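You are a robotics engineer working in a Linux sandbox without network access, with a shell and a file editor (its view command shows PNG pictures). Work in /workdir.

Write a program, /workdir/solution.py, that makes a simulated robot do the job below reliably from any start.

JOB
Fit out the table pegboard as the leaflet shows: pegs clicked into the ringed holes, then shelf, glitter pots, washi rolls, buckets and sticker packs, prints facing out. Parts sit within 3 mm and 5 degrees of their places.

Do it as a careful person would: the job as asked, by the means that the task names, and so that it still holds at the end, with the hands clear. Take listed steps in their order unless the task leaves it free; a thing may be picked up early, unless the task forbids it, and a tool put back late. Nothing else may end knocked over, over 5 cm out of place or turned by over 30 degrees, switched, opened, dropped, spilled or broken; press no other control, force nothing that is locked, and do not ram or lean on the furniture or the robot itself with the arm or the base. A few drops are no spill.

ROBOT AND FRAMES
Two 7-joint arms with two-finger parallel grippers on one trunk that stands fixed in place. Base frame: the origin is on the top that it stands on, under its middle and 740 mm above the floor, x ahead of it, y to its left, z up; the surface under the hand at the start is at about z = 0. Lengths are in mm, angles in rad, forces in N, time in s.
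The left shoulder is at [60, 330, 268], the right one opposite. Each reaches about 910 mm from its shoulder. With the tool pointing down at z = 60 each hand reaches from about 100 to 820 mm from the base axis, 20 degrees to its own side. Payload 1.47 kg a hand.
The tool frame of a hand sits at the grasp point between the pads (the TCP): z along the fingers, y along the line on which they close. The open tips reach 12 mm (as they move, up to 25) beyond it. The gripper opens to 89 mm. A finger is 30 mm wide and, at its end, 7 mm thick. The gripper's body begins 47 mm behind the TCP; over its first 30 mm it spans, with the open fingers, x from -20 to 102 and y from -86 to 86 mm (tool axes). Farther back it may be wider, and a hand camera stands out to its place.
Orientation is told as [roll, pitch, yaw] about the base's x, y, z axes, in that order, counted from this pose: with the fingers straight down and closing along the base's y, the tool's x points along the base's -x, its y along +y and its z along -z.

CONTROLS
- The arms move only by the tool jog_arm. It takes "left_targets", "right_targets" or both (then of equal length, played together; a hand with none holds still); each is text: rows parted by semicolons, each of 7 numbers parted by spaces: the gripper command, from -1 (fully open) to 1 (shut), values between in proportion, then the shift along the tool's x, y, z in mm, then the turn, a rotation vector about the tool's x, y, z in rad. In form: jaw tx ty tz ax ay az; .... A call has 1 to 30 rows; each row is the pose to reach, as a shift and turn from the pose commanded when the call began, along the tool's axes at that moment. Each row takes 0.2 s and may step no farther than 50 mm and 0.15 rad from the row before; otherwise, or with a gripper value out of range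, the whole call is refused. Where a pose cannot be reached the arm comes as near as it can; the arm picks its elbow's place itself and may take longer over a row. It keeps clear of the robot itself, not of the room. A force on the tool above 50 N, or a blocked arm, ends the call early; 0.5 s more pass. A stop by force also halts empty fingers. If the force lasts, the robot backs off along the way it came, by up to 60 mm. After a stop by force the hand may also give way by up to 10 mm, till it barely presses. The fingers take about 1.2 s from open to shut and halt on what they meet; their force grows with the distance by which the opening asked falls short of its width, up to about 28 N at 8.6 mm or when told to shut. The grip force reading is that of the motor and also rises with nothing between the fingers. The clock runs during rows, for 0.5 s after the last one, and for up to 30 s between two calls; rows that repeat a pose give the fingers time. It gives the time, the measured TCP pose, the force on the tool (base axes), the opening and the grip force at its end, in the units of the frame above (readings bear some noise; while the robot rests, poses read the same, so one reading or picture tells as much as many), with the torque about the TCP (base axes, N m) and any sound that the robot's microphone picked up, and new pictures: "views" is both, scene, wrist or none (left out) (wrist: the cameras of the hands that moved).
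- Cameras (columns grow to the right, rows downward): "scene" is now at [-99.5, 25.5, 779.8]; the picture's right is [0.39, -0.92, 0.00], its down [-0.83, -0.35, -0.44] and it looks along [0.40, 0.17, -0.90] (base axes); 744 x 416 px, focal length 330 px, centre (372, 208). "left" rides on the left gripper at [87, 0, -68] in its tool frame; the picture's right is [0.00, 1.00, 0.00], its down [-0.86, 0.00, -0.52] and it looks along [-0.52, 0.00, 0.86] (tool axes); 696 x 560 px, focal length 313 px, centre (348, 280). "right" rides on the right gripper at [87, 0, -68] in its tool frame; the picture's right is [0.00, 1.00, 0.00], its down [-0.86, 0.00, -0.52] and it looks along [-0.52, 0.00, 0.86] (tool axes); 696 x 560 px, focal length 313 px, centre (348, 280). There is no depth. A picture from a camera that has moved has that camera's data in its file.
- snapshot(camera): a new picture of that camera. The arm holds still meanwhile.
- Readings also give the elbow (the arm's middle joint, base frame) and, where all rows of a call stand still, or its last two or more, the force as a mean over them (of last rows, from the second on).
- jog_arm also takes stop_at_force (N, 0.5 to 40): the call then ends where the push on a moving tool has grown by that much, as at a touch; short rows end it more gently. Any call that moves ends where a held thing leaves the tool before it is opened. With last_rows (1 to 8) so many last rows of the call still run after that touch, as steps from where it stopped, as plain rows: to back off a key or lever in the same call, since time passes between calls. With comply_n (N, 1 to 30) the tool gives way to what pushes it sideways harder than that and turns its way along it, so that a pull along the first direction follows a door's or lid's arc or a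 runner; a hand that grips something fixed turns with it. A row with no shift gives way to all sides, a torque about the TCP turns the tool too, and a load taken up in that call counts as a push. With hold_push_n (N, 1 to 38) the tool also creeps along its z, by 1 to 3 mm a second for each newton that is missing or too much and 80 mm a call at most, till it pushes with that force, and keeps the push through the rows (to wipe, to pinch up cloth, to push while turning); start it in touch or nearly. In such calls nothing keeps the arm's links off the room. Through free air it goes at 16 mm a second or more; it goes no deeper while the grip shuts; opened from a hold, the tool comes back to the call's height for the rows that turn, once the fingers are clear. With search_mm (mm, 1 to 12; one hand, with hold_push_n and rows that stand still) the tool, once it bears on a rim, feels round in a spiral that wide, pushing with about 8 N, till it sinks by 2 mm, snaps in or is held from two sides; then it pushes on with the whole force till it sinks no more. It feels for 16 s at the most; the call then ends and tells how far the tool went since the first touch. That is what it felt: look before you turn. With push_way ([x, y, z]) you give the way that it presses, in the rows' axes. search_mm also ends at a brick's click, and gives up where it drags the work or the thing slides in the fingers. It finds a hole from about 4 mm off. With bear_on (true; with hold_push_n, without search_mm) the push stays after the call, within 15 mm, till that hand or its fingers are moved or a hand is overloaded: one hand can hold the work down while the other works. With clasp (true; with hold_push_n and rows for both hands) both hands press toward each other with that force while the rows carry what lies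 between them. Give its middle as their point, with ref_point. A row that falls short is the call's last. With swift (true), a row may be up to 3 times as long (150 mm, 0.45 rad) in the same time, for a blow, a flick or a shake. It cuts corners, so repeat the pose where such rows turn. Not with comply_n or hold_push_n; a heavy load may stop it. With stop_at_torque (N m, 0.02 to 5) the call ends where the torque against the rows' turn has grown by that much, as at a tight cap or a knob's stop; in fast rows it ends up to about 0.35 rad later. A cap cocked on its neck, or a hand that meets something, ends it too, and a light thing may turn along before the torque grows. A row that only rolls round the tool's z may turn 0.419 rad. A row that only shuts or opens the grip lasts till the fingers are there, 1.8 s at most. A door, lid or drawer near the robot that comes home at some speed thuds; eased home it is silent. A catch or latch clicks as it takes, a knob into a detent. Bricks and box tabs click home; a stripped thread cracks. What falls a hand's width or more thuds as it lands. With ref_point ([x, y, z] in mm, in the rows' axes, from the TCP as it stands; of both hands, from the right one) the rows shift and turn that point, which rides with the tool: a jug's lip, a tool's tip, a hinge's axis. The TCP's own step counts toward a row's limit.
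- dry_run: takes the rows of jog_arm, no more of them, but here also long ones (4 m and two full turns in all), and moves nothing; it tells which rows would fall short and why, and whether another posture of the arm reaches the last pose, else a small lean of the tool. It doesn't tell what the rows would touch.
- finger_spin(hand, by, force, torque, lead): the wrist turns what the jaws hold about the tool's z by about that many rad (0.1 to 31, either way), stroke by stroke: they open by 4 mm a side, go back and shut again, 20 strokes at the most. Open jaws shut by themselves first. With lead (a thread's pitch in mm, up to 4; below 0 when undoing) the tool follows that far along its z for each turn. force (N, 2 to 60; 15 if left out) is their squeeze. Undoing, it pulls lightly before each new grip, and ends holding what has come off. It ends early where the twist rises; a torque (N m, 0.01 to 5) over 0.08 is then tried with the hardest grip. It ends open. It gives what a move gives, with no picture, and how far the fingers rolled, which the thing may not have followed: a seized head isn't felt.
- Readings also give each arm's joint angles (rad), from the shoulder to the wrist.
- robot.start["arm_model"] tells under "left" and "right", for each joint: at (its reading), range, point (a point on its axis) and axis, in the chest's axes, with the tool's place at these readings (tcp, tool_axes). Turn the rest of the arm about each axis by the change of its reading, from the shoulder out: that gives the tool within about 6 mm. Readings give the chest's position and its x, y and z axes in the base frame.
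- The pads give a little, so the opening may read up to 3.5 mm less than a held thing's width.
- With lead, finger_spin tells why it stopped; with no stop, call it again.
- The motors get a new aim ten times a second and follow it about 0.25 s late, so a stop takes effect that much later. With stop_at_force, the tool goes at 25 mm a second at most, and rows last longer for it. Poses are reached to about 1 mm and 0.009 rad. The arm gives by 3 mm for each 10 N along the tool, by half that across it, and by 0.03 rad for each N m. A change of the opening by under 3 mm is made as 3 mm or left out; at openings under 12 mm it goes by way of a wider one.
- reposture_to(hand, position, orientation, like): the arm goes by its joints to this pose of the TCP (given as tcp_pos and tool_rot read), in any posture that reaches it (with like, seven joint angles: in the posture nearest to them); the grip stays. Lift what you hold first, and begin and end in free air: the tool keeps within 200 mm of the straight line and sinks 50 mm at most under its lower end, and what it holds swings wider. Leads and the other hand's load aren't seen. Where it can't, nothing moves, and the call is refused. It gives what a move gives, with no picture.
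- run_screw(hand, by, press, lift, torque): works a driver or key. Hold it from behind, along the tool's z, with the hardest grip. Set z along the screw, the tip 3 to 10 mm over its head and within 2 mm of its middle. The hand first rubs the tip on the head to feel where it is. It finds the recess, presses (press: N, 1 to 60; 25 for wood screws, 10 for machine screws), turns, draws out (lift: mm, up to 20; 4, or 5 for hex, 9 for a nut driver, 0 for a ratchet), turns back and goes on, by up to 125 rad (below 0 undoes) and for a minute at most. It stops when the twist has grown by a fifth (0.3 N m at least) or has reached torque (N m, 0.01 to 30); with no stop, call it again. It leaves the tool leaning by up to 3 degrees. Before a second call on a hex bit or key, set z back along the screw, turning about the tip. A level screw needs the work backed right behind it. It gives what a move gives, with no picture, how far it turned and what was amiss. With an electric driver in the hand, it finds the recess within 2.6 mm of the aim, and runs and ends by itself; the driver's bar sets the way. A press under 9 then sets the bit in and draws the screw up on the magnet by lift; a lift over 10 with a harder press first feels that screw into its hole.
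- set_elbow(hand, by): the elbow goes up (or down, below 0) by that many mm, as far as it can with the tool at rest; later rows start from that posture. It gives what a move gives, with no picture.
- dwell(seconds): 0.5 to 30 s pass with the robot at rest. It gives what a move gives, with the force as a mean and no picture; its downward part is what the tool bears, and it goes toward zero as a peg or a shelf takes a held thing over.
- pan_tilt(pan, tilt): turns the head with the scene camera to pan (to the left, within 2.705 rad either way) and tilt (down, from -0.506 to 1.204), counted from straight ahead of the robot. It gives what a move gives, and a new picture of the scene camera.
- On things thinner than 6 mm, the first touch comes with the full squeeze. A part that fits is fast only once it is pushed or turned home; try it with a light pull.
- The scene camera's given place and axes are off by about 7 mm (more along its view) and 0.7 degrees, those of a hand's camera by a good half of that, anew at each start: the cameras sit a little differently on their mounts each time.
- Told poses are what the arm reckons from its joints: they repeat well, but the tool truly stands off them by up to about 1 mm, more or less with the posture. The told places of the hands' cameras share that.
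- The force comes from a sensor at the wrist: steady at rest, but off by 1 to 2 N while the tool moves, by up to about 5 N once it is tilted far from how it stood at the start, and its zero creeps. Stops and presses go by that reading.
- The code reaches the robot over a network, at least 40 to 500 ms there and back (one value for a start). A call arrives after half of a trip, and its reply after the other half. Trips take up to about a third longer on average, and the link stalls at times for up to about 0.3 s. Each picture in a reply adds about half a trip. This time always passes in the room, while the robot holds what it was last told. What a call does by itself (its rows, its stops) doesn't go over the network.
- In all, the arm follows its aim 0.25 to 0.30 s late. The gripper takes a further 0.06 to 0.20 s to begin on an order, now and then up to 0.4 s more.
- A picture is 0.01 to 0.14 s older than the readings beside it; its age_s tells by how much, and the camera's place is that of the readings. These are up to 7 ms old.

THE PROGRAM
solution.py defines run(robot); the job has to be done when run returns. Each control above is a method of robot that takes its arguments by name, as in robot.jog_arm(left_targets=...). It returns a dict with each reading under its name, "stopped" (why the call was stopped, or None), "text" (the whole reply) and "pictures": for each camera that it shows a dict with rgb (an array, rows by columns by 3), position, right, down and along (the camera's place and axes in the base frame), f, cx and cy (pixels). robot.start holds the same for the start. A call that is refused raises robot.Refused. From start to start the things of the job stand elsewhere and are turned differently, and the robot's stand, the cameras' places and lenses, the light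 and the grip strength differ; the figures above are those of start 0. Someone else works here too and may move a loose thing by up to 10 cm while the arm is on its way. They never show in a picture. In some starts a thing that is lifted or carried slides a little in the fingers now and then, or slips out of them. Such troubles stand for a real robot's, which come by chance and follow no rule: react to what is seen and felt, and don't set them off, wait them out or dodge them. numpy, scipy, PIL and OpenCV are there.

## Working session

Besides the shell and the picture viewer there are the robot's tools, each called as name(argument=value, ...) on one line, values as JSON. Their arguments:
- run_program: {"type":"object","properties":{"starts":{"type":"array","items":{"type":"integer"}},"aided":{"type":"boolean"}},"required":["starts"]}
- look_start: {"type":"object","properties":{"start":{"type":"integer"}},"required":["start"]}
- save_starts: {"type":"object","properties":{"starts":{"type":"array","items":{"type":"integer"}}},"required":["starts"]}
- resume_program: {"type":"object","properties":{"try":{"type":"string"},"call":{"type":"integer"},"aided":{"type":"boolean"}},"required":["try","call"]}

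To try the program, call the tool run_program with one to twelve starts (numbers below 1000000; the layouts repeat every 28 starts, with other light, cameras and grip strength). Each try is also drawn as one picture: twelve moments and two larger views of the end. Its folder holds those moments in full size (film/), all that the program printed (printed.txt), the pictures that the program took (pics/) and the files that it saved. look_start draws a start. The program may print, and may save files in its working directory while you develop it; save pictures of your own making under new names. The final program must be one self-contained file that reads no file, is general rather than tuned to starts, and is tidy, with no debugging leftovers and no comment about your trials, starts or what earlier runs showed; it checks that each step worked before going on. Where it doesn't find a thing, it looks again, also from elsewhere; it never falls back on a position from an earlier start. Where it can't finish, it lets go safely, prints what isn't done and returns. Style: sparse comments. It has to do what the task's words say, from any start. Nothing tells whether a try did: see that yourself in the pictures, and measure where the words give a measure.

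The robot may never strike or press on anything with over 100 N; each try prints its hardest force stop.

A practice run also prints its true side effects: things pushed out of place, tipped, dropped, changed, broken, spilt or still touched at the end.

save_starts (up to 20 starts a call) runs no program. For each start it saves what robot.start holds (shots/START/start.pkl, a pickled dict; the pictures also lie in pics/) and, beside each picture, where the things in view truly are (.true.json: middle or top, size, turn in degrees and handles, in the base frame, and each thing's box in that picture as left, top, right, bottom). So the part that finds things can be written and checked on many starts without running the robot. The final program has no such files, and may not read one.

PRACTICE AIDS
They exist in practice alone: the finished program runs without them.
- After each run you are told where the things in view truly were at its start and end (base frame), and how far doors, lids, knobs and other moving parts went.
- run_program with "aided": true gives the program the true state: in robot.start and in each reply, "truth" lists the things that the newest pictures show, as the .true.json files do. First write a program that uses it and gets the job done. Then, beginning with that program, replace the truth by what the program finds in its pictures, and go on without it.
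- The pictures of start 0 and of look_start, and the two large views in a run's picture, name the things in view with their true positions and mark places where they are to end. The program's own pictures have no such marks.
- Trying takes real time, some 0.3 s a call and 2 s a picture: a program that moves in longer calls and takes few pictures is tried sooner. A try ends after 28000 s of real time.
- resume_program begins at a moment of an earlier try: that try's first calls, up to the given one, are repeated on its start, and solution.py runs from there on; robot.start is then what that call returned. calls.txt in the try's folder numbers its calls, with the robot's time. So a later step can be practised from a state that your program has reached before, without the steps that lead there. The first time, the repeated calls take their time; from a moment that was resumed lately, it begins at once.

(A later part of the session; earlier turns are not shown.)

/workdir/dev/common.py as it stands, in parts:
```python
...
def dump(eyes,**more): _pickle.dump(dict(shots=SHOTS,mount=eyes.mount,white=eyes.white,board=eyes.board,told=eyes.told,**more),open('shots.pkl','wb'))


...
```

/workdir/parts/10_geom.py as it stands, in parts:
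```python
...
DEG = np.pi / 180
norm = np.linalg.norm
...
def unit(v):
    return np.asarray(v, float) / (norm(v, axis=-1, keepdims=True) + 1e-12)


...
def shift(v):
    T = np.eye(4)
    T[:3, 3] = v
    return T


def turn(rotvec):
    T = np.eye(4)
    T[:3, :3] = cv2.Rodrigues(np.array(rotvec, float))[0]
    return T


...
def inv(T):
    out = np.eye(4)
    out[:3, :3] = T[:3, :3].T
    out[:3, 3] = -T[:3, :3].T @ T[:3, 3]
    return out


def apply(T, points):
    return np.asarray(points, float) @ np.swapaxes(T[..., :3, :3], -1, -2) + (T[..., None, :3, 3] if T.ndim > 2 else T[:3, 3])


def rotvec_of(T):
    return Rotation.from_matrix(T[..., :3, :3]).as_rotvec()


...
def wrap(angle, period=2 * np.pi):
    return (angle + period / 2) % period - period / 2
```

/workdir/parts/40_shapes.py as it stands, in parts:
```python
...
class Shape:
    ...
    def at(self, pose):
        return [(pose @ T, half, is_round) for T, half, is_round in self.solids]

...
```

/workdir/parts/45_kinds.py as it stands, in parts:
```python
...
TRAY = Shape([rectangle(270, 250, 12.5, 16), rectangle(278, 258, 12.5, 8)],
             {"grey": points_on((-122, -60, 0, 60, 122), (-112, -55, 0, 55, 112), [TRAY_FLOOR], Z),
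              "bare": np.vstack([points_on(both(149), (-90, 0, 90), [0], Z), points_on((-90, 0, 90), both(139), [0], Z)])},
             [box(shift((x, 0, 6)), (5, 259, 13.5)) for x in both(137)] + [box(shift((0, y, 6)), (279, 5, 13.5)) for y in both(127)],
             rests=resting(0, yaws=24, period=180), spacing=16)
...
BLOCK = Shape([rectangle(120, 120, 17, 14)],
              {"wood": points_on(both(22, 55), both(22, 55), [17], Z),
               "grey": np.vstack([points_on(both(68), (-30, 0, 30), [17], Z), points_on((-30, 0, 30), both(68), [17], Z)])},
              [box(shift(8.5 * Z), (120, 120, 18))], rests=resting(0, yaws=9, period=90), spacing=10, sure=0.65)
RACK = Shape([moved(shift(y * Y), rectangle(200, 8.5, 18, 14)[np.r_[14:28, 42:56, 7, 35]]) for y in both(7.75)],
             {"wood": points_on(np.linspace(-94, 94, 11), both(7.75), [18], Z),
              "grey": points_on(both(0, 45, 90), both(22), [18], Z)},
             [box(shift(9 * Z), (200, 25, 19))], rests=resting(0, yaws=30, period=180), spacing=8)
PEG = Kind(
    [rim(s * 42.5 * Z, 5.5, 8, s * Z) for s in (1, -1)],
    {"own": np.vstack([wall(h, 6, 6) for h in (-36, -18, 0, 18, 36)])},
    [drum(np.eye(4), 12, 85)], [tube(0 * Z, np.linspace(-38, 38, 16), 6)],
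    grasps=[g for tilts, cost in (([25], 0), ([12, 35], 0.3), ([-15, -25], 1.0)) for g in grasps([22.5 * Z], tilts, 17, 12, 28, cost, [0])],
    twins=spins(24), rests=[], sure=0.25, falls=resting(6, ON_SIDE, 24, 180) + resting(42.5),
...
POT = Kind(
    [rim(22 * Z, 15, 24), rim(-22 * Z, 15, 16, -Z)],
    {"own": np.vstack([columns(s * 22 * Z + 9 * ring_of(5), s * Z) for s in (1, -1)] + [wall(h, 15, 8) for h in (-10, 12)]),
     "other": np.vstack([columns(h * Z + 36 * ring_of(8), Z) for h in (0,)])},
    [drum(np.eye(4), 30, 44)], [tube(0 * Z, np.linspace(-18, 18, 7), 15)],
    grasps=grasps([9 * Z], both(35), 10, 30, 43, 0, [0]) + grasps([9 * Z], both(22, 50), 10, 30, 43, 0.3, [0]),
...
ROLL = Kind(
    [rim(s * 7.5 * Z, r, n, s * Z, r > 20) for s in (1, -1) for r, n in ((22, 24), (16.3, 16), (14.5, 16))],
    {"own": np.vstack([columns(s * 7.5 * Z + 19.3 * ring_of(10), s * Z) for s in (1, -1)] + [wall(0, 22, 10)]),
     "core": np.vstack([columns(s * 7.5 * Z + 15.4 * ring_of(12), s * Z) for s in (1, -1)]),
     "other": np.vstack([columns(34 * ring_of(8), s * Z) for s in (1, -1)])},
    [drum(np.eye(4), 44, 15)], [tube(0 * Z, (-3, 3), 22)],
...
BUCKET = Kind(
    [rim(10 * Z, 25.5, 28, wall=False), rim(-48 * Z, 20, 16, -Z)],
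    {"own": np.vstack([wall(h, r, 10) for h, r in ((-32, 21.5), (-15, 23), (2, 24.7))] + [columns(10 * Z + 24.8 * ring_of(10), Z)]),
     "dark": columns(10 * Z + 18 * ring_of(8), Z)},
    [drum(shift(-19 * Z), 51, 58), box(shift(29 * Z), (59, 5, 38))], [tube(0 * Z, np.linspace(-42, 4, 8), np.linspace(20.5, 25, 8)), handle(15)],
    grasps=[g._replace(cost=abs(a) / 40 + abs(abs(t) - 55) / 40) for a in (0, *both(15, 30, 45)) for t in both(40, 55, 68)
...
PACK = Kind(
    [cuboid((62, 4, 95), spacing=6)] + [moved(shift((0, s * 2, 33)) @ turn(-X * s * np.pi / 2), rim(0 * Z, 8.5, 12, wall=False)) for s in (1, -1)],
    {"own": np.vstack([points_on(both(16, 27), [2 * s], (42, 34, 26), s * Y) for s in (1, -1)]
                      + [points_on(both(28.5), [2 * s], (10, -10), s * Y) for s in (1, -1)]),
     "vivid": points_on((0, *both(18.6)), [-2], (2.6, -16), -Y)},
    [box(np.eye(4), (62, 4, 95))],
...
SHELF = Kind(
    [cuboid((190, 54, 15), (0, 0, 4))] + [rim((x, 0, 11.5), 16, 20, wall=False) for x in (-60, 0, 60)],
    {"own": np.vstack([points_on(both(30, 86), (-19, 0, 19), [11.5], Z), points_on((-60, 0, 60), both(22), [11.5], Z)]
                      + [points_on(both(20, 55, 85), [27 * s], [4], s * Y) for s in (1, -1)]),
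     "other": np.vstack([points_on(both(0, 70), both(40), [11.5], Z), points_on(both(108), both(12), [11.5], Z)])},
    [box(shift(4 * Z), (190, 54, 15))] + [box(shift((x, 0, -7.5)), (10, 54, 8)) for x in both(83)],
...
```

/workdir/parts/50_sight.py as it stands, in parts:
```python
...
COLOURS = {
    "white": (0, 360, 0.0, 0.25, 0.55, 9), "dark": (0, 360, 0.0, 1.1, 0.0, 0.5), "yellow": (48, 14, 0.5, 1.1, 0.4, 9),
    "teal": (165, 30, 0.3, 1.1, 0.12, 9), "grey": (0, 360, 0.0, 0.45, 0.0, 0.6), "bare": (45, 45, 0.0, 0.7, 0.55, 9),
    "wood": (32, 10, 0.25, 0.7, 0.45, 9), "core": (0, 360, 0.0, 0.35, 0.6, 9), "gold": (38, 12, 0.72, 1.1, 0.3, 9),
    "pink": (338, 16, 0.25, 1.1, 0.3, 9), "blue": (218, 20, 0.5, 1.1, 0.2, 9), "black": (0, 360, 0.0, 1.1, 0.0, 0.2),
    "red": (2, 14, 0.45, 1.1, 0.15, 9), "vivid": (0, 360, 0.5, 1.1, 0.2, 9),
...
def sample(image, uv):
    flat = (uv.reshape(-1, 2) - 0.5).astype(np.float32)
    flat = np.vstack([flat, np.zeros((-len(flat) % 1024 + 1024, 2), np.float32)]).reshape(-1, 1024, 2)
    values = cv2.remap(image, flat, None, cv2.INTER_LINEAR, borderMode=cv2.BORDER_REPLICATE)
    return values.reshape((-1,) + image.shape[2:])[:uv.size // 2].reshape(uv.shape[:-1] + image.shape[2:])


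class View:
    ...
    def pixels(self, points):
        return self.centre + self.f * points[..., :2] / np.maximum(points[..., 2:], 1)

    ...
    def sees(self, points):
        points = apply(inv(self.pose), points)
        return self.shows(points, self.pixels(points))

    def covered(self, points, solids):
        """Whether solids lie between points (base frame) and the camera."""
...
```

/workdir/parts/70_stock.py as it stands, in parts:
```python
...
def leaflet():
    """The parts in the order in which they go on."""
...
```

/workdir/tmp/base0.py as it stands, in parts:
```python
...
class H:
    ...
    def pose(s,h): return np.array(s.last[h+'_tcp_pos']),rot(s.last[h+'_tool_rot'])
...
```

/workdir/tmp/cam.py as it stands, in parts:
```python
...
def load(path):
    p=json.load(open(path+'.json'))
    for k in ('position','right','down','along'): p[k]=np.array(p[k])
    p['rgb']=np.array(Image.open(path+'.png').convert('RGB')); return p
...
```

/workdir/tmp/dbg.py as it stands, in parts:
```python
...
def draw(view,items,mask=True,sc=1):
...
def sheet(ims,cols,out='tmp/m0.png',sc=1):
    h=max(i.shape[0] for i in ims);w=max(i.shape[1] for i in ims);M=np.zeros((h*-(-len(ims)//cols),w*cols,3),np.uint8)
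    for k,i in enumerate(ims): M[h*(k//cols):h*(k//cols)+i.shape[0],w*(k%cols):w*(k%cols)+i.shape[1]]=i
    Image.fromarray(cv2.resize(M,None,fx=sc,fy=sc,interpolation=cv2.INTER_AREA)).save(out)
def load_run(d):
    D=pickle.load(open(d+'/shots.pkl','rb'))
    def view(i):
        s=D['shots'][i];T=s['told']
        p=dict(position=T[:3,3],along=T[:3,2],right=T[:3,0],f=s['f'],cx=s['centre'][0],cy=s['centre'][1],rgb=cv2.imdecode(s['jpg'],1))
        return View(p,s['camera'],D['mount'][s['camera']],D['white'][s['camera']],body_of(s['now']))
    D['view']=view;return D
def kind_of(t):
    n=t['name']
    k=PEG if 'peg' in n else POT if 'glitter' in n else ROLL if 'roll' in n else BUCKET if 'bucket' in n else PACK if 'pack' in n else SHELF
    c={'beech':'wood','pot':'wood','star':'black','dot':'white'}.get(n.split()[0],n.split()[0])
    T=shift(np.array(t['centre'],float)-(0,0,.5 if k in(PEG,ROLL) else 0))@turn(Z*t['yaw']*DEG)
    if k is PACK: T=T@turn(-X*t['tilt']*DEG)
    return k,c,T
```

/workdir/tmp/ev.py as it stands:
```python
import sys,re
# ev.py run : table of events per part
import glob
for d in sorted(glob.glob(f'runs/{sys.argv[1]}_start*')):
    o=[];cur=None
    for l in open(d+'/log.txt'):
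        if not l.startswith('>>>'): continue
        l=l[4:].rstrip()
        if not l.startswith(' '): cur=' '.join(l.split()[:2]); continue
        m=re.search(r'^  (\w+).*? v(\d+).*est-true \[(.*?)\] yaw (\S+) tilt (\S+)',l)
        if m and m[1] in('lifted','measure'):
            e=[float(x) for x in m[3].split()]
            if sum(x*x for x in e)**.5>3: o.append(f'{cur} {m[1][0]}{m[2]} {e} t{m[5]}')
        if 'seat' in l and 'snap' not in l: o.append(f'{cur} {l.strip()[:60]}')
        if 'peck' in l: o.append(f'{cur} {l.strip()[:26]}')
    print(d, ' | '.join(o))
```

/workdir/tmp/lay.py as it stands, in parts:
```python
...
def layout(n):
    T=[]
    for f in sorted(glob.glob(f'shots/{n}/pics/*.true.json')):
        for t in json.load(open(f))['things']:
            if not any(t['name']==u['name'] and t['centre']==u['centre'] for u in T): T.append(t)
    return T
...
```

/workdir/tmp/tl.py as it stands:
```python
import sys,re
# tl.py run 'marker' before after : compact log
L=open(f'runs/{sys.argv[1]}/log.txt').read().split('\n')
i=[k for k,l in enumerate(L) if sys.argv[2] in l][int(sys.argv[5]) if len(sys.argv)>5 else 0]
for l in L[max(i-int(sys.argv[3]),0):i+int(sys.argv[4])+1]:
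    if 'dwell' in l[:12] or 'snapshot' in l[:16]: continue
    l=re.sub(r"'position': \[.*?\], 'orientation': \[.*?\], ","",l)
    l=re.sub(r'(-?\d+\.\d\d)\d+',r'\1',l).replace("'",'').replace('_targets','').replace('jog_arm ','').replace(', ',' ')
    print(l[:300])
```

```bash
cd /workdir && python3 - <<'E'
import re
for s in (30,33,37,38,39,43,44,46):
    L=open(f'runs/023_start{s}/log.txt').read().split('\n'); o=[]
    for i,l in enumerate(L):
        if 'search_mm' in l:
            m=re.search(r'first touch: \[(.*?)\]',l); pre=re.search(r'[lr]:\[(.*?)\]',L[i-1]); post=re.search(r'[lr]:\[(.*?)\] F\[(.*?)\]',l)
            o.append((m[1].replace(',','') if m else '?')+('S' if 'snap' in l else '-'+('s' if 'snap' in L[i+1] else '!')))
    print(s,' | '.join(o))
E
python3 tmp/tl.py 023_start30 'seat [-3.8' 4 3 | cut -c1-420;python3 tmp/tl.py 023_start33 'seat [-3.9' 4 5; grep search_mm runs/023_start33/log.txt | tail -1 | cut -c150-600
```

```text
30 6.3 -0.4 -0.3S | 17.1 -0.2 0.4S | 12.0 -1.3 -0.2S | 11.9 -1.8 0.3S | 7.4 -1.5 -0.8-! | 19.0 3.0 1.1S | 5.9 -1.2 0.1S | 12.2 -1.7 -0.1S | 7.3 -1.4 -0.9-!
33 11.5 -0.1 -1.0S | 11.3 -0.6 -0.4S | 11.8 -0.5 -0.3S | 6.6 -0.9 -0.1S | 12.0 -1.4 -0.2S | 4.2 -2.0 -0.3-s | 13.9 -3.3 4.2-!
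37 6.4 0.3 -0.8S | 12.0 0.9 -0.4S | 11.9 0.8 -0.4S | 6.4 -0.9 -0.6S | 16.7 0.8 0.0S | 12.1 0.7 -1.0S | 12.2 0.2 -0.3S | 11.9 -0.1 -0.5S
38 13.5 -6.2 0.1-! | 12.2 0.0 -0.4S | 11.6 -0.9 0.0S | 12.4 0.1 0.0S | 11.8 -0.1 0.1S | 11.8 -1.3 0.2S | 11.6 -0.8 -0.4S
39 11.8 0.0 -0.7S | 6.1 0.2 -0.4S | 6.1 -0.1 -0.5S | 6.5 -1.2 0.1S | 12.0 1.6 -0.8S | 12.0 -0.7 -0.2S | 18.4 -1.0 -2.1S | 6.0 -0.8 -0.7S
43 11.9 0.3 0.0S | 16.0 -0.1 -0.2S | 12.1 -0.2 -0.7S | 11.3 -0.7 -0.4S | 11.5 -1.2 -0.3S | 12.4 0.3 -1.0S | 11.9 -0.3 0.1S | 12.2 -1.2 -0.6S | 6.2 -1.2 0.1S
44 6.7 0.2 -1.3S | 7.1 0.1 -0.5S | 7.0 0.0 -0.4S | 7.1 -1.8 -0.1S | 21.2 1.2 0.8S | 13.0 0.3 -1.1S | 12.9 -2.5 -0.1-s | 12.7 -0.3 -0.3S | 6.3 -1.0 -0.1S
46 12.1 -0.9 0.0S | 11.8 -0.9 -0.5S | 12.1 -1.2 0.3S | 11.9 -1.3 0.1S | 11.3 -0.7 -0.4S | 11.8 -1.2 -0.5S | 6.1 0.2 -0.8S | 17.1 0.1 0.4S
#184 {left: 4 stop_at_force: 7.0} t=370.0 [] l:[496.1 -276.8 171.6] F[1.0 2.4 -2.9] w12.0 q[0.87 0.73 0.29 1.67 -2.31 1.01 -2.48]
#185 {left: 2 stop_at_force: 7.0} t=371.1 [] l:[500.6 -277.0 170.3] F[1.0 2.2 -2.6] w12.0 q[0.87 0.74 0.28 1.65 -2.31 1.01 -2.49]
#186 {left: 3 hold_push_n: 18.0 search_mm: 4 push_way: [0.41 -0.00 0.90]} t=374.4 [the left tool went since the first touch: [7.4 -1.5 -0.8] stopped in row 3 (left hand): it sank and bears again or is held from two sides; the commanded pose is now the measured one] l:[517.0 -279.2 169.9] F[-0.2 2.4 
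#187 {left: 12 hold_push_n: 20.0 comply_n: 2 push_way: [0.41 -0.00 0.90]} t=377.6 [] l:[517.5 -279.6 169.8] F[-19.3 4.0 -2.5] w12.0 q[0.86 0.77 0.26 1.60 -2.33 0.97 -2.48]
>>>   seat [-3.8 -2.7 -1.1] [-19.3   4.   -2.5] []
#188 {left: 3} t=380.1 [] l:[517.4 -279.2 169.9] F[1.0 2.4 -2.6] w27.6 q[0.87 0.77 0.25 1.61 -2.33 0.97 -2.48]
#189 {left: 6} t=382.1 [] l:[472.6 -244.5 179.8] F[1.3 2.1 -2.7] w27.6 q[0.91 0.62 0.26 1.84 -2.28 1.08 -2.42]
#243 {left: 4 stop_at_force: 7.0} t=491.9 [] l:[495.9 -81.6 313.5] F[0.2 0.4 0.7] w11.5 q[-0.04 0.80 1.53 1.91 -1.92 1.84 1.41]
#244 {left: 2 stop_at_force: 7.0} t=493.0 [] l:[499.3 -82.7 313.7] F[0.3 0.3 0.9] w11.5 q[-0.02 0.80 1.51 1.89 -1.92 1.84 1.40]
#245 {left: 3 hold_push_n: 18.0 search_mm: 4 push_way: [0.42 -6.98e-05 0.90]} t=508.2 [the left tool went since the first touch: [13.9 -3.3 4.2] stopped in row 3 (left hand): it sank and bears again or is held from two sides; the commanded pose is now the measured one] l:[516.6 -86.3 318.3] F[-2.0 0
#246 {left: 12 hold_push_n: 20.0 comply_n: 2 push_way: [0.42 -6.98e-05 0.90]} t=511.2 [] l:[517.0 -87.0 319.2] F[-18.5 -0.6 0.2] w11.5 q[0.03 0.77 1.43 1.79 -1.88 1.80 1.34]
>>>   seat [-3.9 -5.1  5.7] [-18.5  -0.6   0.2] []
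#247 {left: 3} t=513.7 [] l:[517.0 -86.9 319.0] F[0.4 0.2 0.7] w27.8 q[0.03 0.76 1.42 1.79 -1.88 1.80 1.34]
#248 {left: 6} t=515.5 [] l:[466.5 -100.0 345.6] F[0.3 0.3 0.4] w27.8 q[0.11 0.72 1.47 1.77 -1.79 1.90 1.35]
508.2 ['the left tool went since the first touch: [13.9, -3.3, 4.2]', 'stopped in row 3 (left hand): it sank and bears again, or is held from two sides; the commanded pose is now the measured one'] l:[516.6, -86.3, 318.3] F[-2.0, 0.2, 1.3] w11.5 q[0.016, 0.771, 1.443, 1.826, -1.906, 1.798, 1.36]
```

```bash
cd /workdir && cat > tmp/mv.py <<'E'
import pickle,sys,glob,numpy as np
for d in sorted(glob.glob(f'runs/{sys.argv[1]}_start*')):
    D=pickle.load(open(d+'/shots.pkl','rb')); last={}; o=[]
    for i,s in enumerate(D['shots']):
        busy=[m['name'] for m in s.get('marks',[])]
        for t in s['truth'] or []:
            n=t['name']; c=np.array(t['centre'])
            if n=='beech peg': continue
            if n in last and np.linalg.norm(c-last[n][1])>4 and c[2]<70 and last[n][1][2]<70:
                o.append(f"{n} v{last[n][0]}->v{i} t{s['now']['time']:.0f} {last[n][1]}->{c} yaw {last[n][2]}->{t['yaw']} (at {busy[:1]})")
            last[n]=(i,c,t['yaw'])
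    print(d); [print('   ',x) for x in o]
E
python3 tmp/mv.py 023; python3 tmp/mv.py 022; grep -A12 '>>> gold pot' runs/023_start39/log.txt | grep '>>>' | cut -c1-140; python3 tmp/tl.py 023_start33 'TROUBLE shelf' 12 0 | cut -c1-230
```

```text
runs/023_start30
runs/023_start33
    pink glitter pot v42->v43 t569 [325. 350.  28.]->[421. 358.  28.] yaw 93.0->-77.0 (at [])
    black dotted washi roll v45->v46 t601 [ 257. -218.   14.]->[ 257. -218.   68.] yaw 90.0->90.0 (at ['black roll'])
    pink dotted washi roll v49->v50 t648 [ 110. -201.    8.]->[ 109. -201.   62.] yaw -113.0->-113.0 (at ['pink roll'])
    teal dotted washi roll v53->v54 t688 [259. -70.  14.]->[259. -69.  69.] yaw 84.0->85.0 (at ['teal roll'])
    pot shelf v56->v57 t723 [261. 238.  17.]->[197. 205.  17.] yaw 61.0->59.0 (at ['teal bucket'])
runs/023_start37
    folded teal t-shirt v46->v46 t608 [ 330. -305.   31.]->[ 340. -301.   10.] yaw -89.0->-91.0 (at [])
    folded teal t-shirt v46->v47 t610 [ 340. -301.   10.]->[ 330. -305.   31.] yaw -91.0->-89.0 (at ['shelf'])
    folded teal t-shirt v47->v47 t610 [ 330. -305.   31.]->[ 340. -301.   10.] yaw -89.0->-91.0 (at ['shelf'])
    black dotted washi roll v62->v63 t834 [289.  95.  14.]->[288.  95.  69.] yaw 133.0->133.0 (at ['black roll'])
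    pink dotted washi roll v66->v67 t883 [111. 133.   8.]->[111. 134.  63.] yaw 44.0->44.0 (at ['pink roll'])
    teal dotted washi roll v70->v71 t938 [101.  16.   8.]->[101.  17.  62.] yaw -142.0->-142.0 (at ['teal roll'])
runs/023_start38
    gold glitter pot v17->v18 t283 [458. 436.  28.]->[453. 435.  28.] yaw 87.0->86.0 (at ['peg 4'])
    black dotted washi roll v59->v60 t939 [ 136. -160.    8.]->[ 135. -160.   63.] yaw -45.0->-45.0 (at ['black roll'])
    pink dotted washi roll v63->v64 t1019 [237.  42.  14.]->[235.  41.  69.] yaw -152.0->-152.0 (at ['pink roll'])
    teal dotted washi roll v67->v68 t1066 [124.  59.   8.]->[123.  60.  61.] yaw 129.0->130.0 (at ['teal roll'])
    red mini bucket v73->v74 t1184 [349.  32.  54.]->[344.  30.  54.] yaw -23.0->-21.0 (at ['star pack'])
    dot sticker pack v73->v74 t1184 [445.  15.  53.]->[440.  17.  53.] yaw -90.0->-88.0 (at ['star pack'])
runs/023_start39
    black dotted washi roll v64->v65 t968 [ 257. -118.   14.]->[ 257. -118.   68.] yaw 90.0->90.0 (at ['black roll'])
    pink dotted washi roll v68->v69 t1021 [ 99. -57.   8.]->[ 98. -57.  61.] yaw -179.0->-178.0 (at ['pink roll'])
    teal dotted washi roll v72->v73 t1084 [127.  67.   8.]->[128.  68.  62.] yaw -135.0->-135.0 (at ['teal roll'])
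    folded teal t-shirt v80->v80 t1207 [ 340. -401.   10.]->[ 330. -405.   31.] yaw -91.0->-89.0 (at ['dot pack'])
runs/023_start43
    black dotted washi roll v64->v65 t1053 [129.   3.   8.]->[129.   3.  63.] yaw 140.0->139.0 (at ['black roll'])
    pink dotted washi roll v68->v69 t1112 [277.   3.  14.]->[279.   3.  68.] yaw -117.0->-117.0 (at ['pink roll'])
    teal dotted washi roll v72->v73 t1188 [ 133. -116.    8.]->[ 134. -117.   62.] yaw -113.0->-113.0 (at ['teal roll'])
runs/023_start44
    black dotted washi roll v65->v66 t880 [  86. -198.    8.]->[  86. -197.   62.] yaw 141.0->141.0 (at ['black roll'])
    pink dotted washi roll v69->v70 t924 [156. -79.   8.]->[155. -79.  62.] yaw 5.0->5.0 (at ['pink roll'])
    teal dotted washi roll v73->v74 t962 [ 252. -221.   14.]->[ 252. -221.   68.] yaw 154.0->154.0 (at ['teal roll'])
runs/023_start46
    black dotted washi roll v44->v45 t630 [ 208. -398.   14.]->[ 208. -397.   68.] yaw -112.0->-111.0 (at ['black roll'])
    pink dotted washi roll v48->v49 t703 [ 207. -312.   14.]->[ 209. -312.   69.] yaw 90.0->90.0 (at ['pink roll'])
    teal dotted washi roll v52->v53 t766 [  63. -463.    8.]->[  62. -463.   63.] yaw 49.0->50.0 (at ['teal roll'])
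    teal mini bucket v55->v56 t833 [ 332. -434.   54.]->[ 277. -431.   54.] yaw 130.0->122.0 (at ['teal bucket'])
    teal mini bucket v57->v58 t857 [ 277. -432.   54.]->[ 279. -428.   54.] yaw 123.0->124.0 (at ['star pack'])
runs/022_start0
runs/022_start2
runs/022_start8
>>> gold pot t780 #348 left cost 4.3
>>>   confirm gold pot v52 True L0.86 moved [-1.8  1.8  0. ] est-true [-0.7  0.4 -6.1] yaw -153.0 tilt 0
>>>   confirm shelf v41 True L0.89 moved [-2.  -0.1  1. ] est-true [-1.2 -0.5 -0.2] yaw 114.0 tilt 2
#264 {left: 8 stop_at_force: 7.0} t=546.3 [] l:[219.8 557.0 39.4] F[0.0 0.2 0.6] w69.9 q[0.58 0.43 -1.64 2.67 0.85 0.99 0.19]
#265 {left: 2 stop_at_force: 7.0} t=547.4 [] l:[219.9 556.1 35.1] F[0.4 0.2 0.6] w69.9 q[0.56 0.42 -1.61 2.67 0.86 0.97 0.19]
#266 {left: 3} t=549.2 [] l:[219.8 556.1 35.1] F[0.3 0.3 0.7] w54.0 q[0.57 0.43 -1.62 2.68 0.86 0.97 0.19]
#267 {left: 5} t=550.8 [] l:[219.5 556.5 53.7] F[0.4 0.3 -0.5] w54.0 q[0.66 0.47 -1.74 2.66 0.83 1.05 0.21]
#268 {left: 3} t=552.0 [] l:[219.2 557.6 96.2] F[0.4 0.2 -0.6] w54.0 q[0.81 0.59 -1.96 2.64 0.80 1.23 0.22]
>>>   lifted v42 w 54.0 est-true [-1.5 -0.5 -0.9] yaw 114.0 tilt 2
#272 {left: 21} t=558.4 [stopped in row 14 (left hand): the held thing left the tool; the commanded pose is now the measured one] l:[252.3 295.0 179.8] F[0.3 0.0 0.1] w42.2 q[0.83 -0.06 -1.64 2.68 0.66 1.74 -0.05]
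>>> TROUBLE shelf the left arm did not get through (stopped in row 14 (left hand): the held thing left the tool; the commanded pose is now the measured one)
```

```bash
cd /workdir
cat > tmp/st.py <<'E'
from dbg import *
# st.py run state views.. : overlay the stock state on views
D=load_run('runs/'+sys.argv[1]); st=D['states'][sys.argv[2]]; kinds=[TRAY,TRAY,BLOCK,RACK]+[t.kind for t in leaflet()]
ims=[]
for i in map(int,sys.argv[3:]):
    v=D['view'](i); im=draw(v,[(k,p) for k,(p,d) in zip(kinds,st['things']) if p is not None],mask=False); cv2.putText(im,f'{sys.argv[1]} {i}',(5,20),0,.7,(255,0,255),2); ims.append(im)
pickle.dump(ims,open(f'tmp/st_{sys.argv[1]}.pkl','wb'))
E
for s in 38 39 43; do python3 - <<E
import pickle
D=pickle.load(open('runs/023_start$s/shots.pkl','rb'))
print($s,[(i,s['camera'][0],s['told'][:3,3].round().astype(int).tolist()) for i,s in enumerate(D['shots'][:20]) if not s.get('marks') and s['call']<=D['states']['peg 1']['calls']])
E
done
```

```text
38 [(0, 's', [-100, 35, 783]), (1, 'r', [378, 2, 308]), (2, 'r', [372, 139, 367]), (3, 'r', [425, 101, 410]), (4, 'r', [382, -18, 354]), (5, 'r', [184, -30, 354]), (6, 'l', [379, 185, 308]), (7, 'l', [374, 320, 364]), (8, 'l', [410, 434, 365]), (9, 'l', [371, 491, 355]), (10, 'l', [182, 482, 355])]
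39 [(0, 's', [-96, 31, 785]), (1, 'r', [381, 7, 307]), (2, 'r', [377, 143, 366]), (3, 'r', [430, 106, 411]), (4, 'r', [383, -18, 354]), (5, 'r', [260, -29, 344]), (6, 'l', [380, 184, 308]), (7, 'l', [375, 319, 366]), (8, 'l', [411, 433, 365]), (9, 'l', [373, 490, 356]), (10, 'l', [183, 482, 355]), (11, 'l', [237, 138, 321]), (12, 'l', [421, 188, 320])]
43 [(0, 's', [-90, 23, 787]), (1, 'r', [375, 7, 308]), (2, 'r', [368, 142, 365]), (3, 'r', [424, 101, 411]), (4, 'r', [380, -24, 356]), (5, 'r', [168, -22, 357]), (6, 'l', [384, 185, 308]), (7, 'l', [377, 320, 366]), (8, 'l', [412, 434, 365]), (9, 'l', [375, 490, 356]), (10, 'l', [185, 481, 355]), (11, 'l', [423, 300, 320]), (12, 'r', [458, -113, 320]), (13, 'l', [189, 88, 320]), (14, 'r', [89, -100, 320]), (15, 'l', [456, 603, 320]), (16, 'l', [138, 750, 318]), (17, 'r', [458, -114, 321]), (18, 'l', [439, 219, 320])]
```

```bash
cd /workdir && python3 tmp/st.py 023_start38 'peg 1' 9 11 && python3 tmp/st.py 023_start43 'peg 1' 9 4 && python3 tmp/st.py 023_start39 'peg 1' 9 10 && python3 - <<'E'
import sys; sys.path.insert(0,'tmp')
from dbg import *
sheet(sum([pickle.load(open(f'tmp/st_023_start{s}.pkl','rb')) for s in (38,43,39)],[]),2,sc=0.9)
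E
```

```text
(no output)
```

View /workdir/tmp/m0.png

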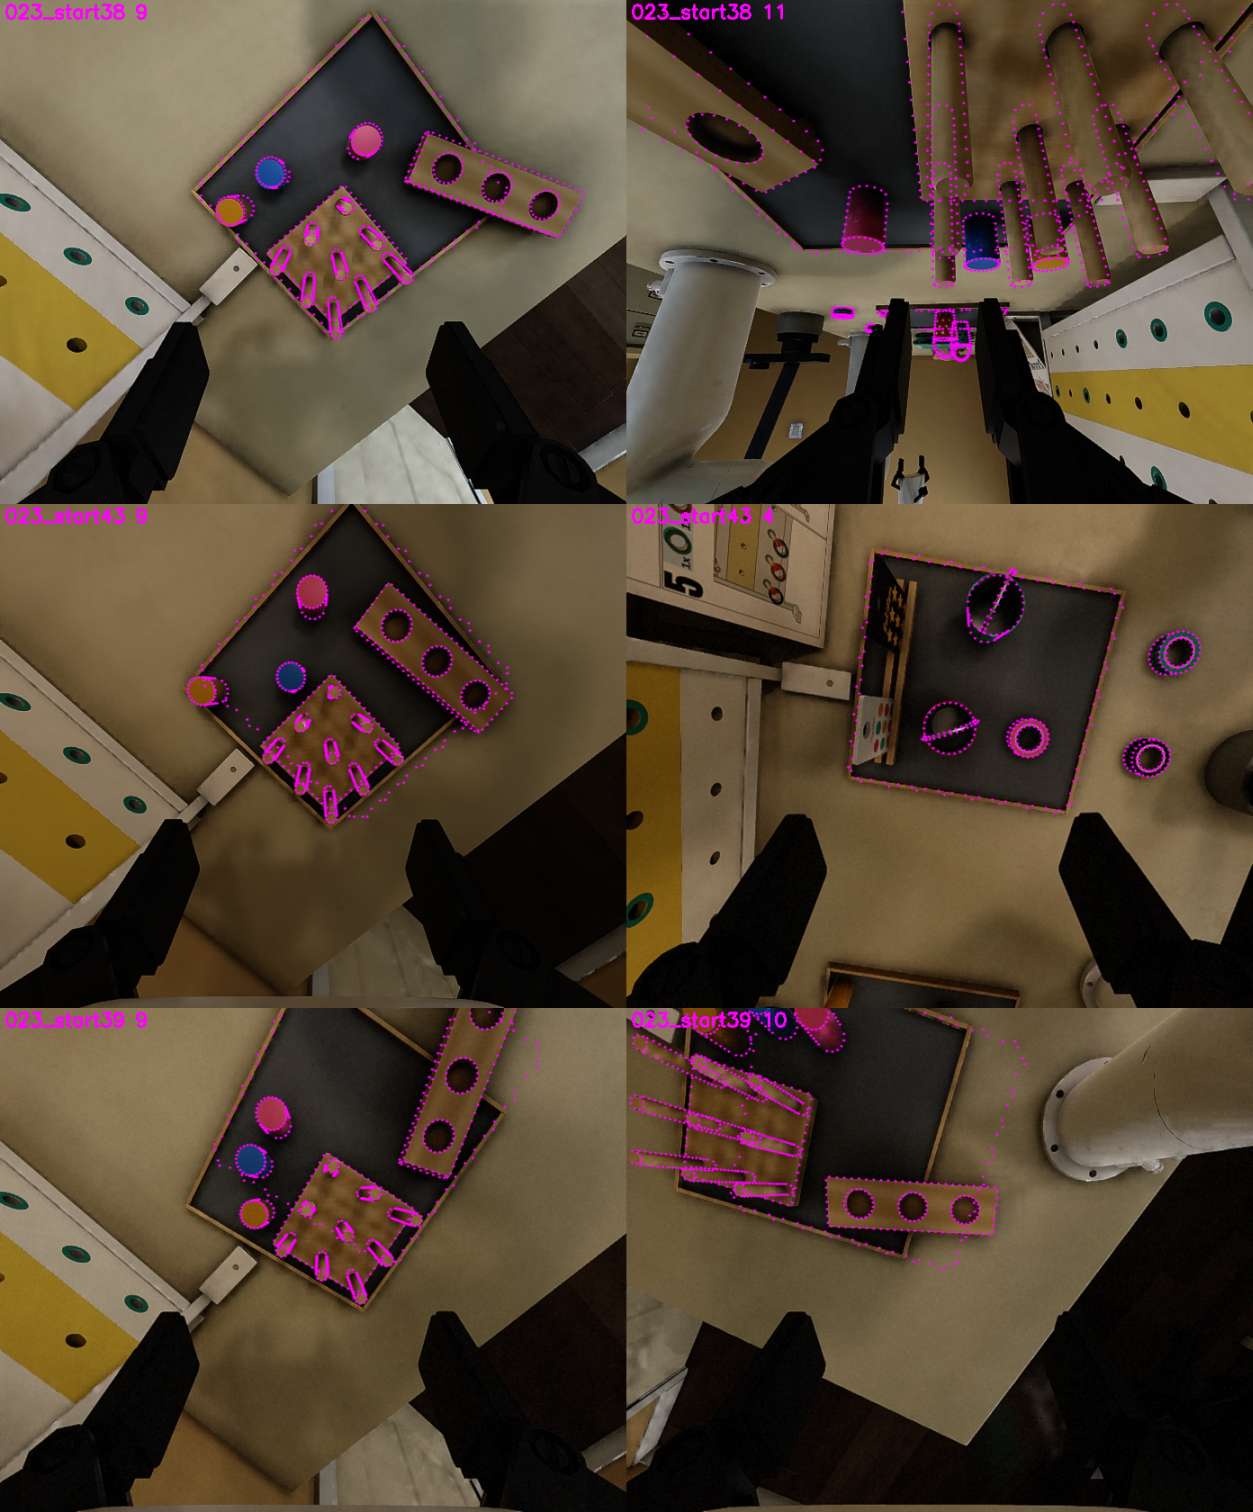

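```bash
cd /workdir && python3 - <<'E'
import sys,glob; sys.path.insert(0,'tmp')
from dbg import *
for d in sorted(glob.glob('runs/02[23]_start*')):
    D=pickle.load(open(d+'/shots.pkl','rb')); st=D['states']['peg 1']['things']; T1,T2,B,R=[p for p,_ in st[:4]]
    o=d[5:]
    for name,P in (('block',B),('rack',R)):
        if P is None: o+=f' {name} none'; continue
        T=min((T1,T2),key=lambda T:norm(T[:3,3]-P[:3,3])); r=inv(T)@P
        o+=f' | {name} {r[:3,3].round(1)} yaw {rotvec_of(r)[2]/DEG:.1f} tray {T[:2,3].round()} {rotvec_of(T)[2]/DEG:.0f}'
    names={t['name']:t for s in D['shots'] for t in s['truth'] or [] if 'tray' in t['name']}
    print(o,[(n,t['centre'],t['size'],t['yaw']) for n,t in names.items()])
D=pickle.load(open('runs/023_start33/shots.pkl','rb')); print([t for t in D['shots'][-1]['truth'] if 'pink gl' in t['name']],[t for t in D['shots'][44]['truth'] if 'pink gl' in t['name']])
E
```

```text
022_start0 | block [-56.7 -52.5   5.3] yaw -178.7 tray [351. 403.] 171 | rack [ 94.  -20.    5.7] yaw 89.8 tray [ 346. -140.] 0 []
022_start2 | block [61.2 45.1  5.7] yaw -0.1 tray [339. 188.] 0 | rack [-91.7  -0.4   5.6] yaw -89.9 tray [ 348. -340.] 180 []
022_start8 | block [64.3 32.7  5.5] yaw -4.5 tray [337. 489.] 8 | rack [94.8 10.6  6.3] yaw 90.1 tray [343. -39.] -0 []
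023_start30 | block [60.6 44.6  5.9] yaw -0.1 tray [339. 188.] 0 | rack [94.4 14.4  6. ] yaw 90.6 tray [ 345. -339.] -0 []
023_start33 | block [54.5 41.5  6.1] yaw 2.7 tray [335. 431.] 0 | rack [89.6  0.3  6.1] yaw 90.2 tray [ 350. -141.] 0 []
023_start37 | block [60.3 44.9  6.4] yaw 0.1 tray [322. 616.] 11 | rack [94.5  0.6  6.1] yaw 89.2 tray [344.  61.] 0 [('supply tray', [345.0, 60.0, 11.0], [260.0, 280.0, 22.0], -90.0), ('peg tray', [323.0, 617.0, 12.0], [260.0, 280.0, 24.0], -79.0)]
023_start38 | block [60.4 44.6  6. ] yaw -0.1 tray [350. 517.] -3 | rack [93.7 -1.   6. ] yaw 90.9 tray [343. -40.] 0 []
023_start39 | block [124.   44.9   6.4] yaw -0.0 tray [274. 468.] 13 | rack [94.8 -0.5  5.9] yaw 90.3 tray [343. -40.] -0 [('supply tray', [345.0, -40.0, 11.0], [260.0, 280.0, 22.0], -90.0), ('peg tray', [337.0, 483.0, 12.0], [260.0, 280.0, 24.0], -77.0)]
023_start43 | block [ 36.5 -77.6  -0.1] yaw -92.1 tray [329. 506.] 92 rack none []
023_start44 | block [-64.8 -44.6   6.5] yaw 180.0 tray [336. 432.] 174 | rack [94.1  0.2  6.4] yaw 90.1 tray [ 351. -128.] 1 []
023_start46 | block [-60.2 -41.5   6.3] yaw -89.9 tray [275. 138.] 168 | rack [-100.     0.5    6.2] yaw -90.0 tray [ 291. -391.] -180 []
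[{'name': 'pink glitter pot', 'centre': [421.0, 358.0, 28.0], 'size': [30.0, 30.0, 44.0], 'yaw': -77.0, 'tilt': 0, 'foot_top_z': [6.0, 50.0]}] [{'name': 'pink glitter pot', 'centre': [421.0, 358.0, 28.0], 'size': [30.0, 30.0, 44.0], 'yaw': -77.0, 'tilt': 0, 'foot_top_z': [6.0, 50.0]}]
```

```bash
cd /workdir && cat > tmp/data.py <<'E'
from dbg import *
import glob
RUNS=sorted(glob.glob('runs/02[2-9]_start*')+glob.glob('runs/013_start*'))
def things_at(D,i):
    """latest truth for non-peg parts as of view i"""
    last={}
    for s in D['shots'][:i+1]:
        for t in s['truth'] or []:
            if any(k in t['name'] for k in('glitter','roll','bucket','pack','shelf')): last[t['name']]=t
    return last
def true_trays(D):
    from lay import layout
    ts=[t for s in D['shots'][:11] for t in s['truth'] or []]
    n=int(D['dir'].split('start')[1])%28; L=layout(n)
    pegs=[t for t in L if 'peg' in t['name']]; B=shift((*pegs[4]['centre'][:2],6))@turn(Z*(pegs[4]['yaw']-90)*DEG)
    pk=[t for t in L if 'pack' in t['name']]; c=np.mean([t['centre'] for t in pk],0); K=shift((c[0],c[1],6))@turn(Z*(pk[0]['yaw']+90)*DEG)
    return B@shift((-60,-45,-6)),K@shift((-100,0,-6))
def load(d):
    D=load_run(d); D['dir']=d; return D
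E
cat > tmp/cs.py <<'E'
from data import *
import collections
S=collections.defaultdict(list)
for d in RUNS:
    D=load(d); TT=true_trays(D)
    for i,s in enumerate(D['shots'][:80]):
        if s['camera']=='scene': continue
        what=[m['what'] for m in s.get('marks',[])]
        tag='near' if 'confirm' in what else 'far' if not what and s['told'][2,2]<-0.8 and i<20 else None
        if not tag or tag=='near' and i%2: continue
        v=D['view'](i); T={t['name']:t for t in s['truth'] or []}
        items=[kind_of(t) for t in T.values() if any(k in t['name'] for k in('glitter','roll','bucket','pack','shelf','beech')) and t['centre'][2]<60 and t['tilt']<10]
        items+=[(TRAY,None,P) for P in TT]+[(BLOCK,None,TT[0]@shift((60,45,6))),(RACK,None,TT[1]@shift((95,0,6))@turn(Z*np.pi/2))]
        ref=np.percentile(v.hsv[:480:4,::4,2],85)
        for k,c,P in items:
            hid=[so for kk,_,PP in items if PP is not P and kk is not TRAY for so in kk.at(PP)]
            for label,rows in k.patches.items():
                if label=='other' or (k in(BLOCK,RACK) and label=='grey'): continue
                pts=apply(P,rows[:,:3]); nr=rows[:,3:]@P[:3,:3].T
                ok=v.sees(pts)&((unit(v.pose[:3,3]-pts)*nr).sum(1)>.3)&~v.covered(pts,hid)&(norm(pts-v.pose[:3,3],axis=1)<480)
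                if ok.sum()<3: continue
                h=sample(v.hsv,v.pixels(apply(inv(v.pose),pts[ok])))
                kn={PEG:'peg',POT:'pot',ROLL:'roll',BUCKET:'bucket',PACK:'pack',SHELF:'shelf',TRAY:'tray',BLOCK:'block',RACK:'rack'}[k]
                S[(kn,c if label=='own' else label)].append(np.c_[h,h[:,2]/ref,np.full(len(h),tag=='near')])
pickle.dump(dict(S),open('tmp/cs.pkl','wb'))
for key in sorted(S):
    a=np.vstack(S[key]); h0=COLOURS[key[1]][0]; a[:,0]=wrap(a[:,0]-h0,360)+h0
    q=lambda c:' '.join(f'{x:.2f}' if c else f'{x:.0f}' for x in np.percentile(a[:,c],[7,50,93]))
    print(f'{key[0]:7}{key[1]:6} H {q(0):12} S {q(1)} V {q(2)} Vrel {q(3)}  now',COLOURS[key[1]])
E
python3 tmp/cs.py
```

```text
block  wood   H 32 35 37     S 0.41 0.54 0.70 V 0.41 0.69 0.91 Vrel 0.44 0.75 1.00  now (32, 10, 0.25, 0.7, 0.45, 9)
bucket dark   H -156 36 153  S 0.04 0.17 0.44 V 0.02 0.06 0.53 Vrel 0.02 0.06 0.51  now (0, 360, 0.0, 1.1, 0.0, 0.5)
bucket red    H -107 4 88    S 0.16 0.64 0.91 V 0.08 0.34 0.68 Vrel 0.08 0.34 0.67  now (2, 14, 0.45, 1.1, 0.15, 9)
bucket teal   H 59 166 190   S 0.15 0.58 0.84 V 0.04 0.26 0.55 Vrel 0.04 0.25 0.52  now (165, 30, 0.3, 1.1, 0.12, 9)
pack   black  H -149 24 134  S 0.08 0.21 0.65 V 0.02 0.04 0.20 Vrel 0.02 0.04 0.19  now (0, 360, 0.0, 1.1, 0.0, 0.2)
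pack   vivid  H -16 37 169   S 0.57 0.83 0.95 V 0.35 0.64 0.90 Vrel 0.36 0.64 0.90  now (0, 360, 0.5, 1.1, 0.2, 9)
pack   white  H -145 -129 49 S 0.02 0.05 0.10 V 0.60 0.92 1.18 Vrel 0.58 0.93 1.23  now (0, 360, 0.0, 0.25, 0.55, 9)
peg    wood   H 25 32 37     S 0.42 0.66 0.85 V 0.17 0.44 0.76 Vrel 0.17 0.47 0.87  now (32, 10, 0.25, 0.7, 0.45, 9)
pot    blue   H 218 221 228  S 0.58 0.83 0.92 V 0.11 0.83 1.18 Vrel 0.12 0.91 1.25  now (218, 20, 0.5, 1.1, 0.2, 9)
pot    gold   H 26 38 41     S 0.57 0.89 0.95 V 0.14 0.73 1.03 Vrel 0.15 0.82 1.10  now (38, 12, 0.72, 1.1, 0.3, 9)
pot    pink   H 330 336 355  S 0.52 0.67 0.82 V 0.15 0.83 1.22 Vrel 0.16 0.94 1.27  now (338, 16, 0.25, 1.1, 0.3, 9)
rack   wood   H 30 35 37     S 0.36 0.47 0.63 V 0.33 0.68 0.96 Vrel 0.33 0.68 0.95  now (32, 10, 0.25, 0.7, 0.45, 9)
roll   black  H -128 29 77   S 0.07 0.22 0.51 V 0.04 0.12 0.47 Vrel 0.05 0.11 0.48  now (0, 360, 0.0, 1.1, 0.0, 0.2)
roll   core   H -169 33 171  S 0.04 0.14 0.44 V 0.27 0.84 1.21 Vrel 0.28 0.84 1.15  now (0, 360, 0.0, 0.35, 0.6, 9)
roll   pink   H 338 343 356  S 0.36 0.49 0.67 V 0.41 1.04 1.29 Vrel 0.41 1.06 1.24  now (338, 16, 0.25, 1.1, 0.3, 9)
roll   teal   H 142 171 177  S 0.35 0.64 0.78 V 0.23 0.77 1.00 Vrel 0.24 0.78 0.96  now (165, 30, 0.3, 1.1, 0.12, 9)
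shelf  wood   H 29 36 39     S 0.27 0.42 0.68 V 0.29 0.87 1.12 Vrel 0.32 0.92 1.18  now (32, 10, 0.25, 0.7, 0.45, 9)
tray   bare   H 32 43 50     S 0.11 0.24 0.50 V 0.27 0.68 0.98 Vrel 0.28 0.71 0.96  now (45, 45, 0.0, 0.7, 0.55, 9)
tray   grey   H -153 -141 38 S 0.05 0.16 0.38 V 0.11 0.35 0.62 Vrel 0.13 0.36 0.59  now (0, 360, 0.0, 0.45, 0.0, 0.6)
```

```bash
cd /workdir && cat tmp/hand.py; grep -E '>>>.*(measure|lifted)' runs/023_start33/log.txt | sed -n '13,14p;20,21p' | cut -c1-150;  grep -E '>>>.*(measure v60|lifted v59)' runs/023_start30/log.txt | cut -c1-150; grep -E '>>>.*(measure v54|lifted v53)' runs/023_start46/log.txt | cut -c1-150
```

```text
from dbg import *
# hand.py cols x0 x1 y0 y1 scale run:view ...
cols,x0,x1,y0,y1,sc=map(int,sys.argv[1:7]); K={t.name:t.kind for t in leaflet()}; ims=[]; R={}
for a in sys.argv[7:]:
    run,i=a.split(':'); i=int(i)
    if run not in R: R[run]=load_run('runs/'+run)
    D=R[run]; v=D['view'](i); v.rgb=(255*(v.rgb/255)**.55).astype(np.uint8)
    items=[(K[m['name']],m['pose'],(0,255,255)) for m in D['shots'][i].get('marks',[])]
    im=draw(v,items,mask=False,sc=sc)[y0*sc:y1*sc,x0*sc:x1*sc].copy(); cv2.putText(im,a.split('start')[1],(2,16),0,.6,(255,0,255),2); ims.append(im)
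sheet(ims,cols)
>>>   lifted v38 w 11.8 -
>>>   measure v39 slide [-0. -0. -0. -0.  0.  0.] w 11.5 -
>>>   measure v51 slide [ 0.2 -0.1  0.   0.1  0.1 -0.1] w 43.7 est-true [-1.1 -0.3 -0.8] yaw 89.0 tilt 91
>>>   lifted v54 w 42.9 est-true [-0.1  0.5 -0.4] yaw 85.0 tilt 1
>>>   lifted v59 w 30.0 est-true [-1.3 -2.  -0.5] yaw 90.0 tilt 0
>>>   measure v60 slide [ 0.7 -0.1 -1.   0.  -0.1 -0. ] w 30.0 est-true [-4.2 -0.9  0. ] yaw 41.0 tilt 1
>>>   lifted v53 w 43.1 est-true [ 1.4 -1.9 -0. ] yaw 50.0 tilt 1
>>>   measure v54 slide [ 0.6 -0.1 -0.5 -0.  -1.1  0. ] w 42.3 est-true [2.5 2.9 3.4] yaw 91.0 tilt 89
```

```bash
cd /workdir && python3 tmp/hand.py 4 250 446 190 480 2 023_start30:59 023_start30:60 023_start33:54 023_start33:55 023_start46:54 023_start33:39 023_start39:15 023_start37:78
```

```text
Traceback (most recent call last):
  File "/workdir/tmp/hand.py", line 8, in <module>
    items=[(K[m['name']],m['pose'],(0,255,255)) for m in D['shots'][i].get('marks',[])]
                         ~^^^^^^^^
KeyError: 'pose'
```

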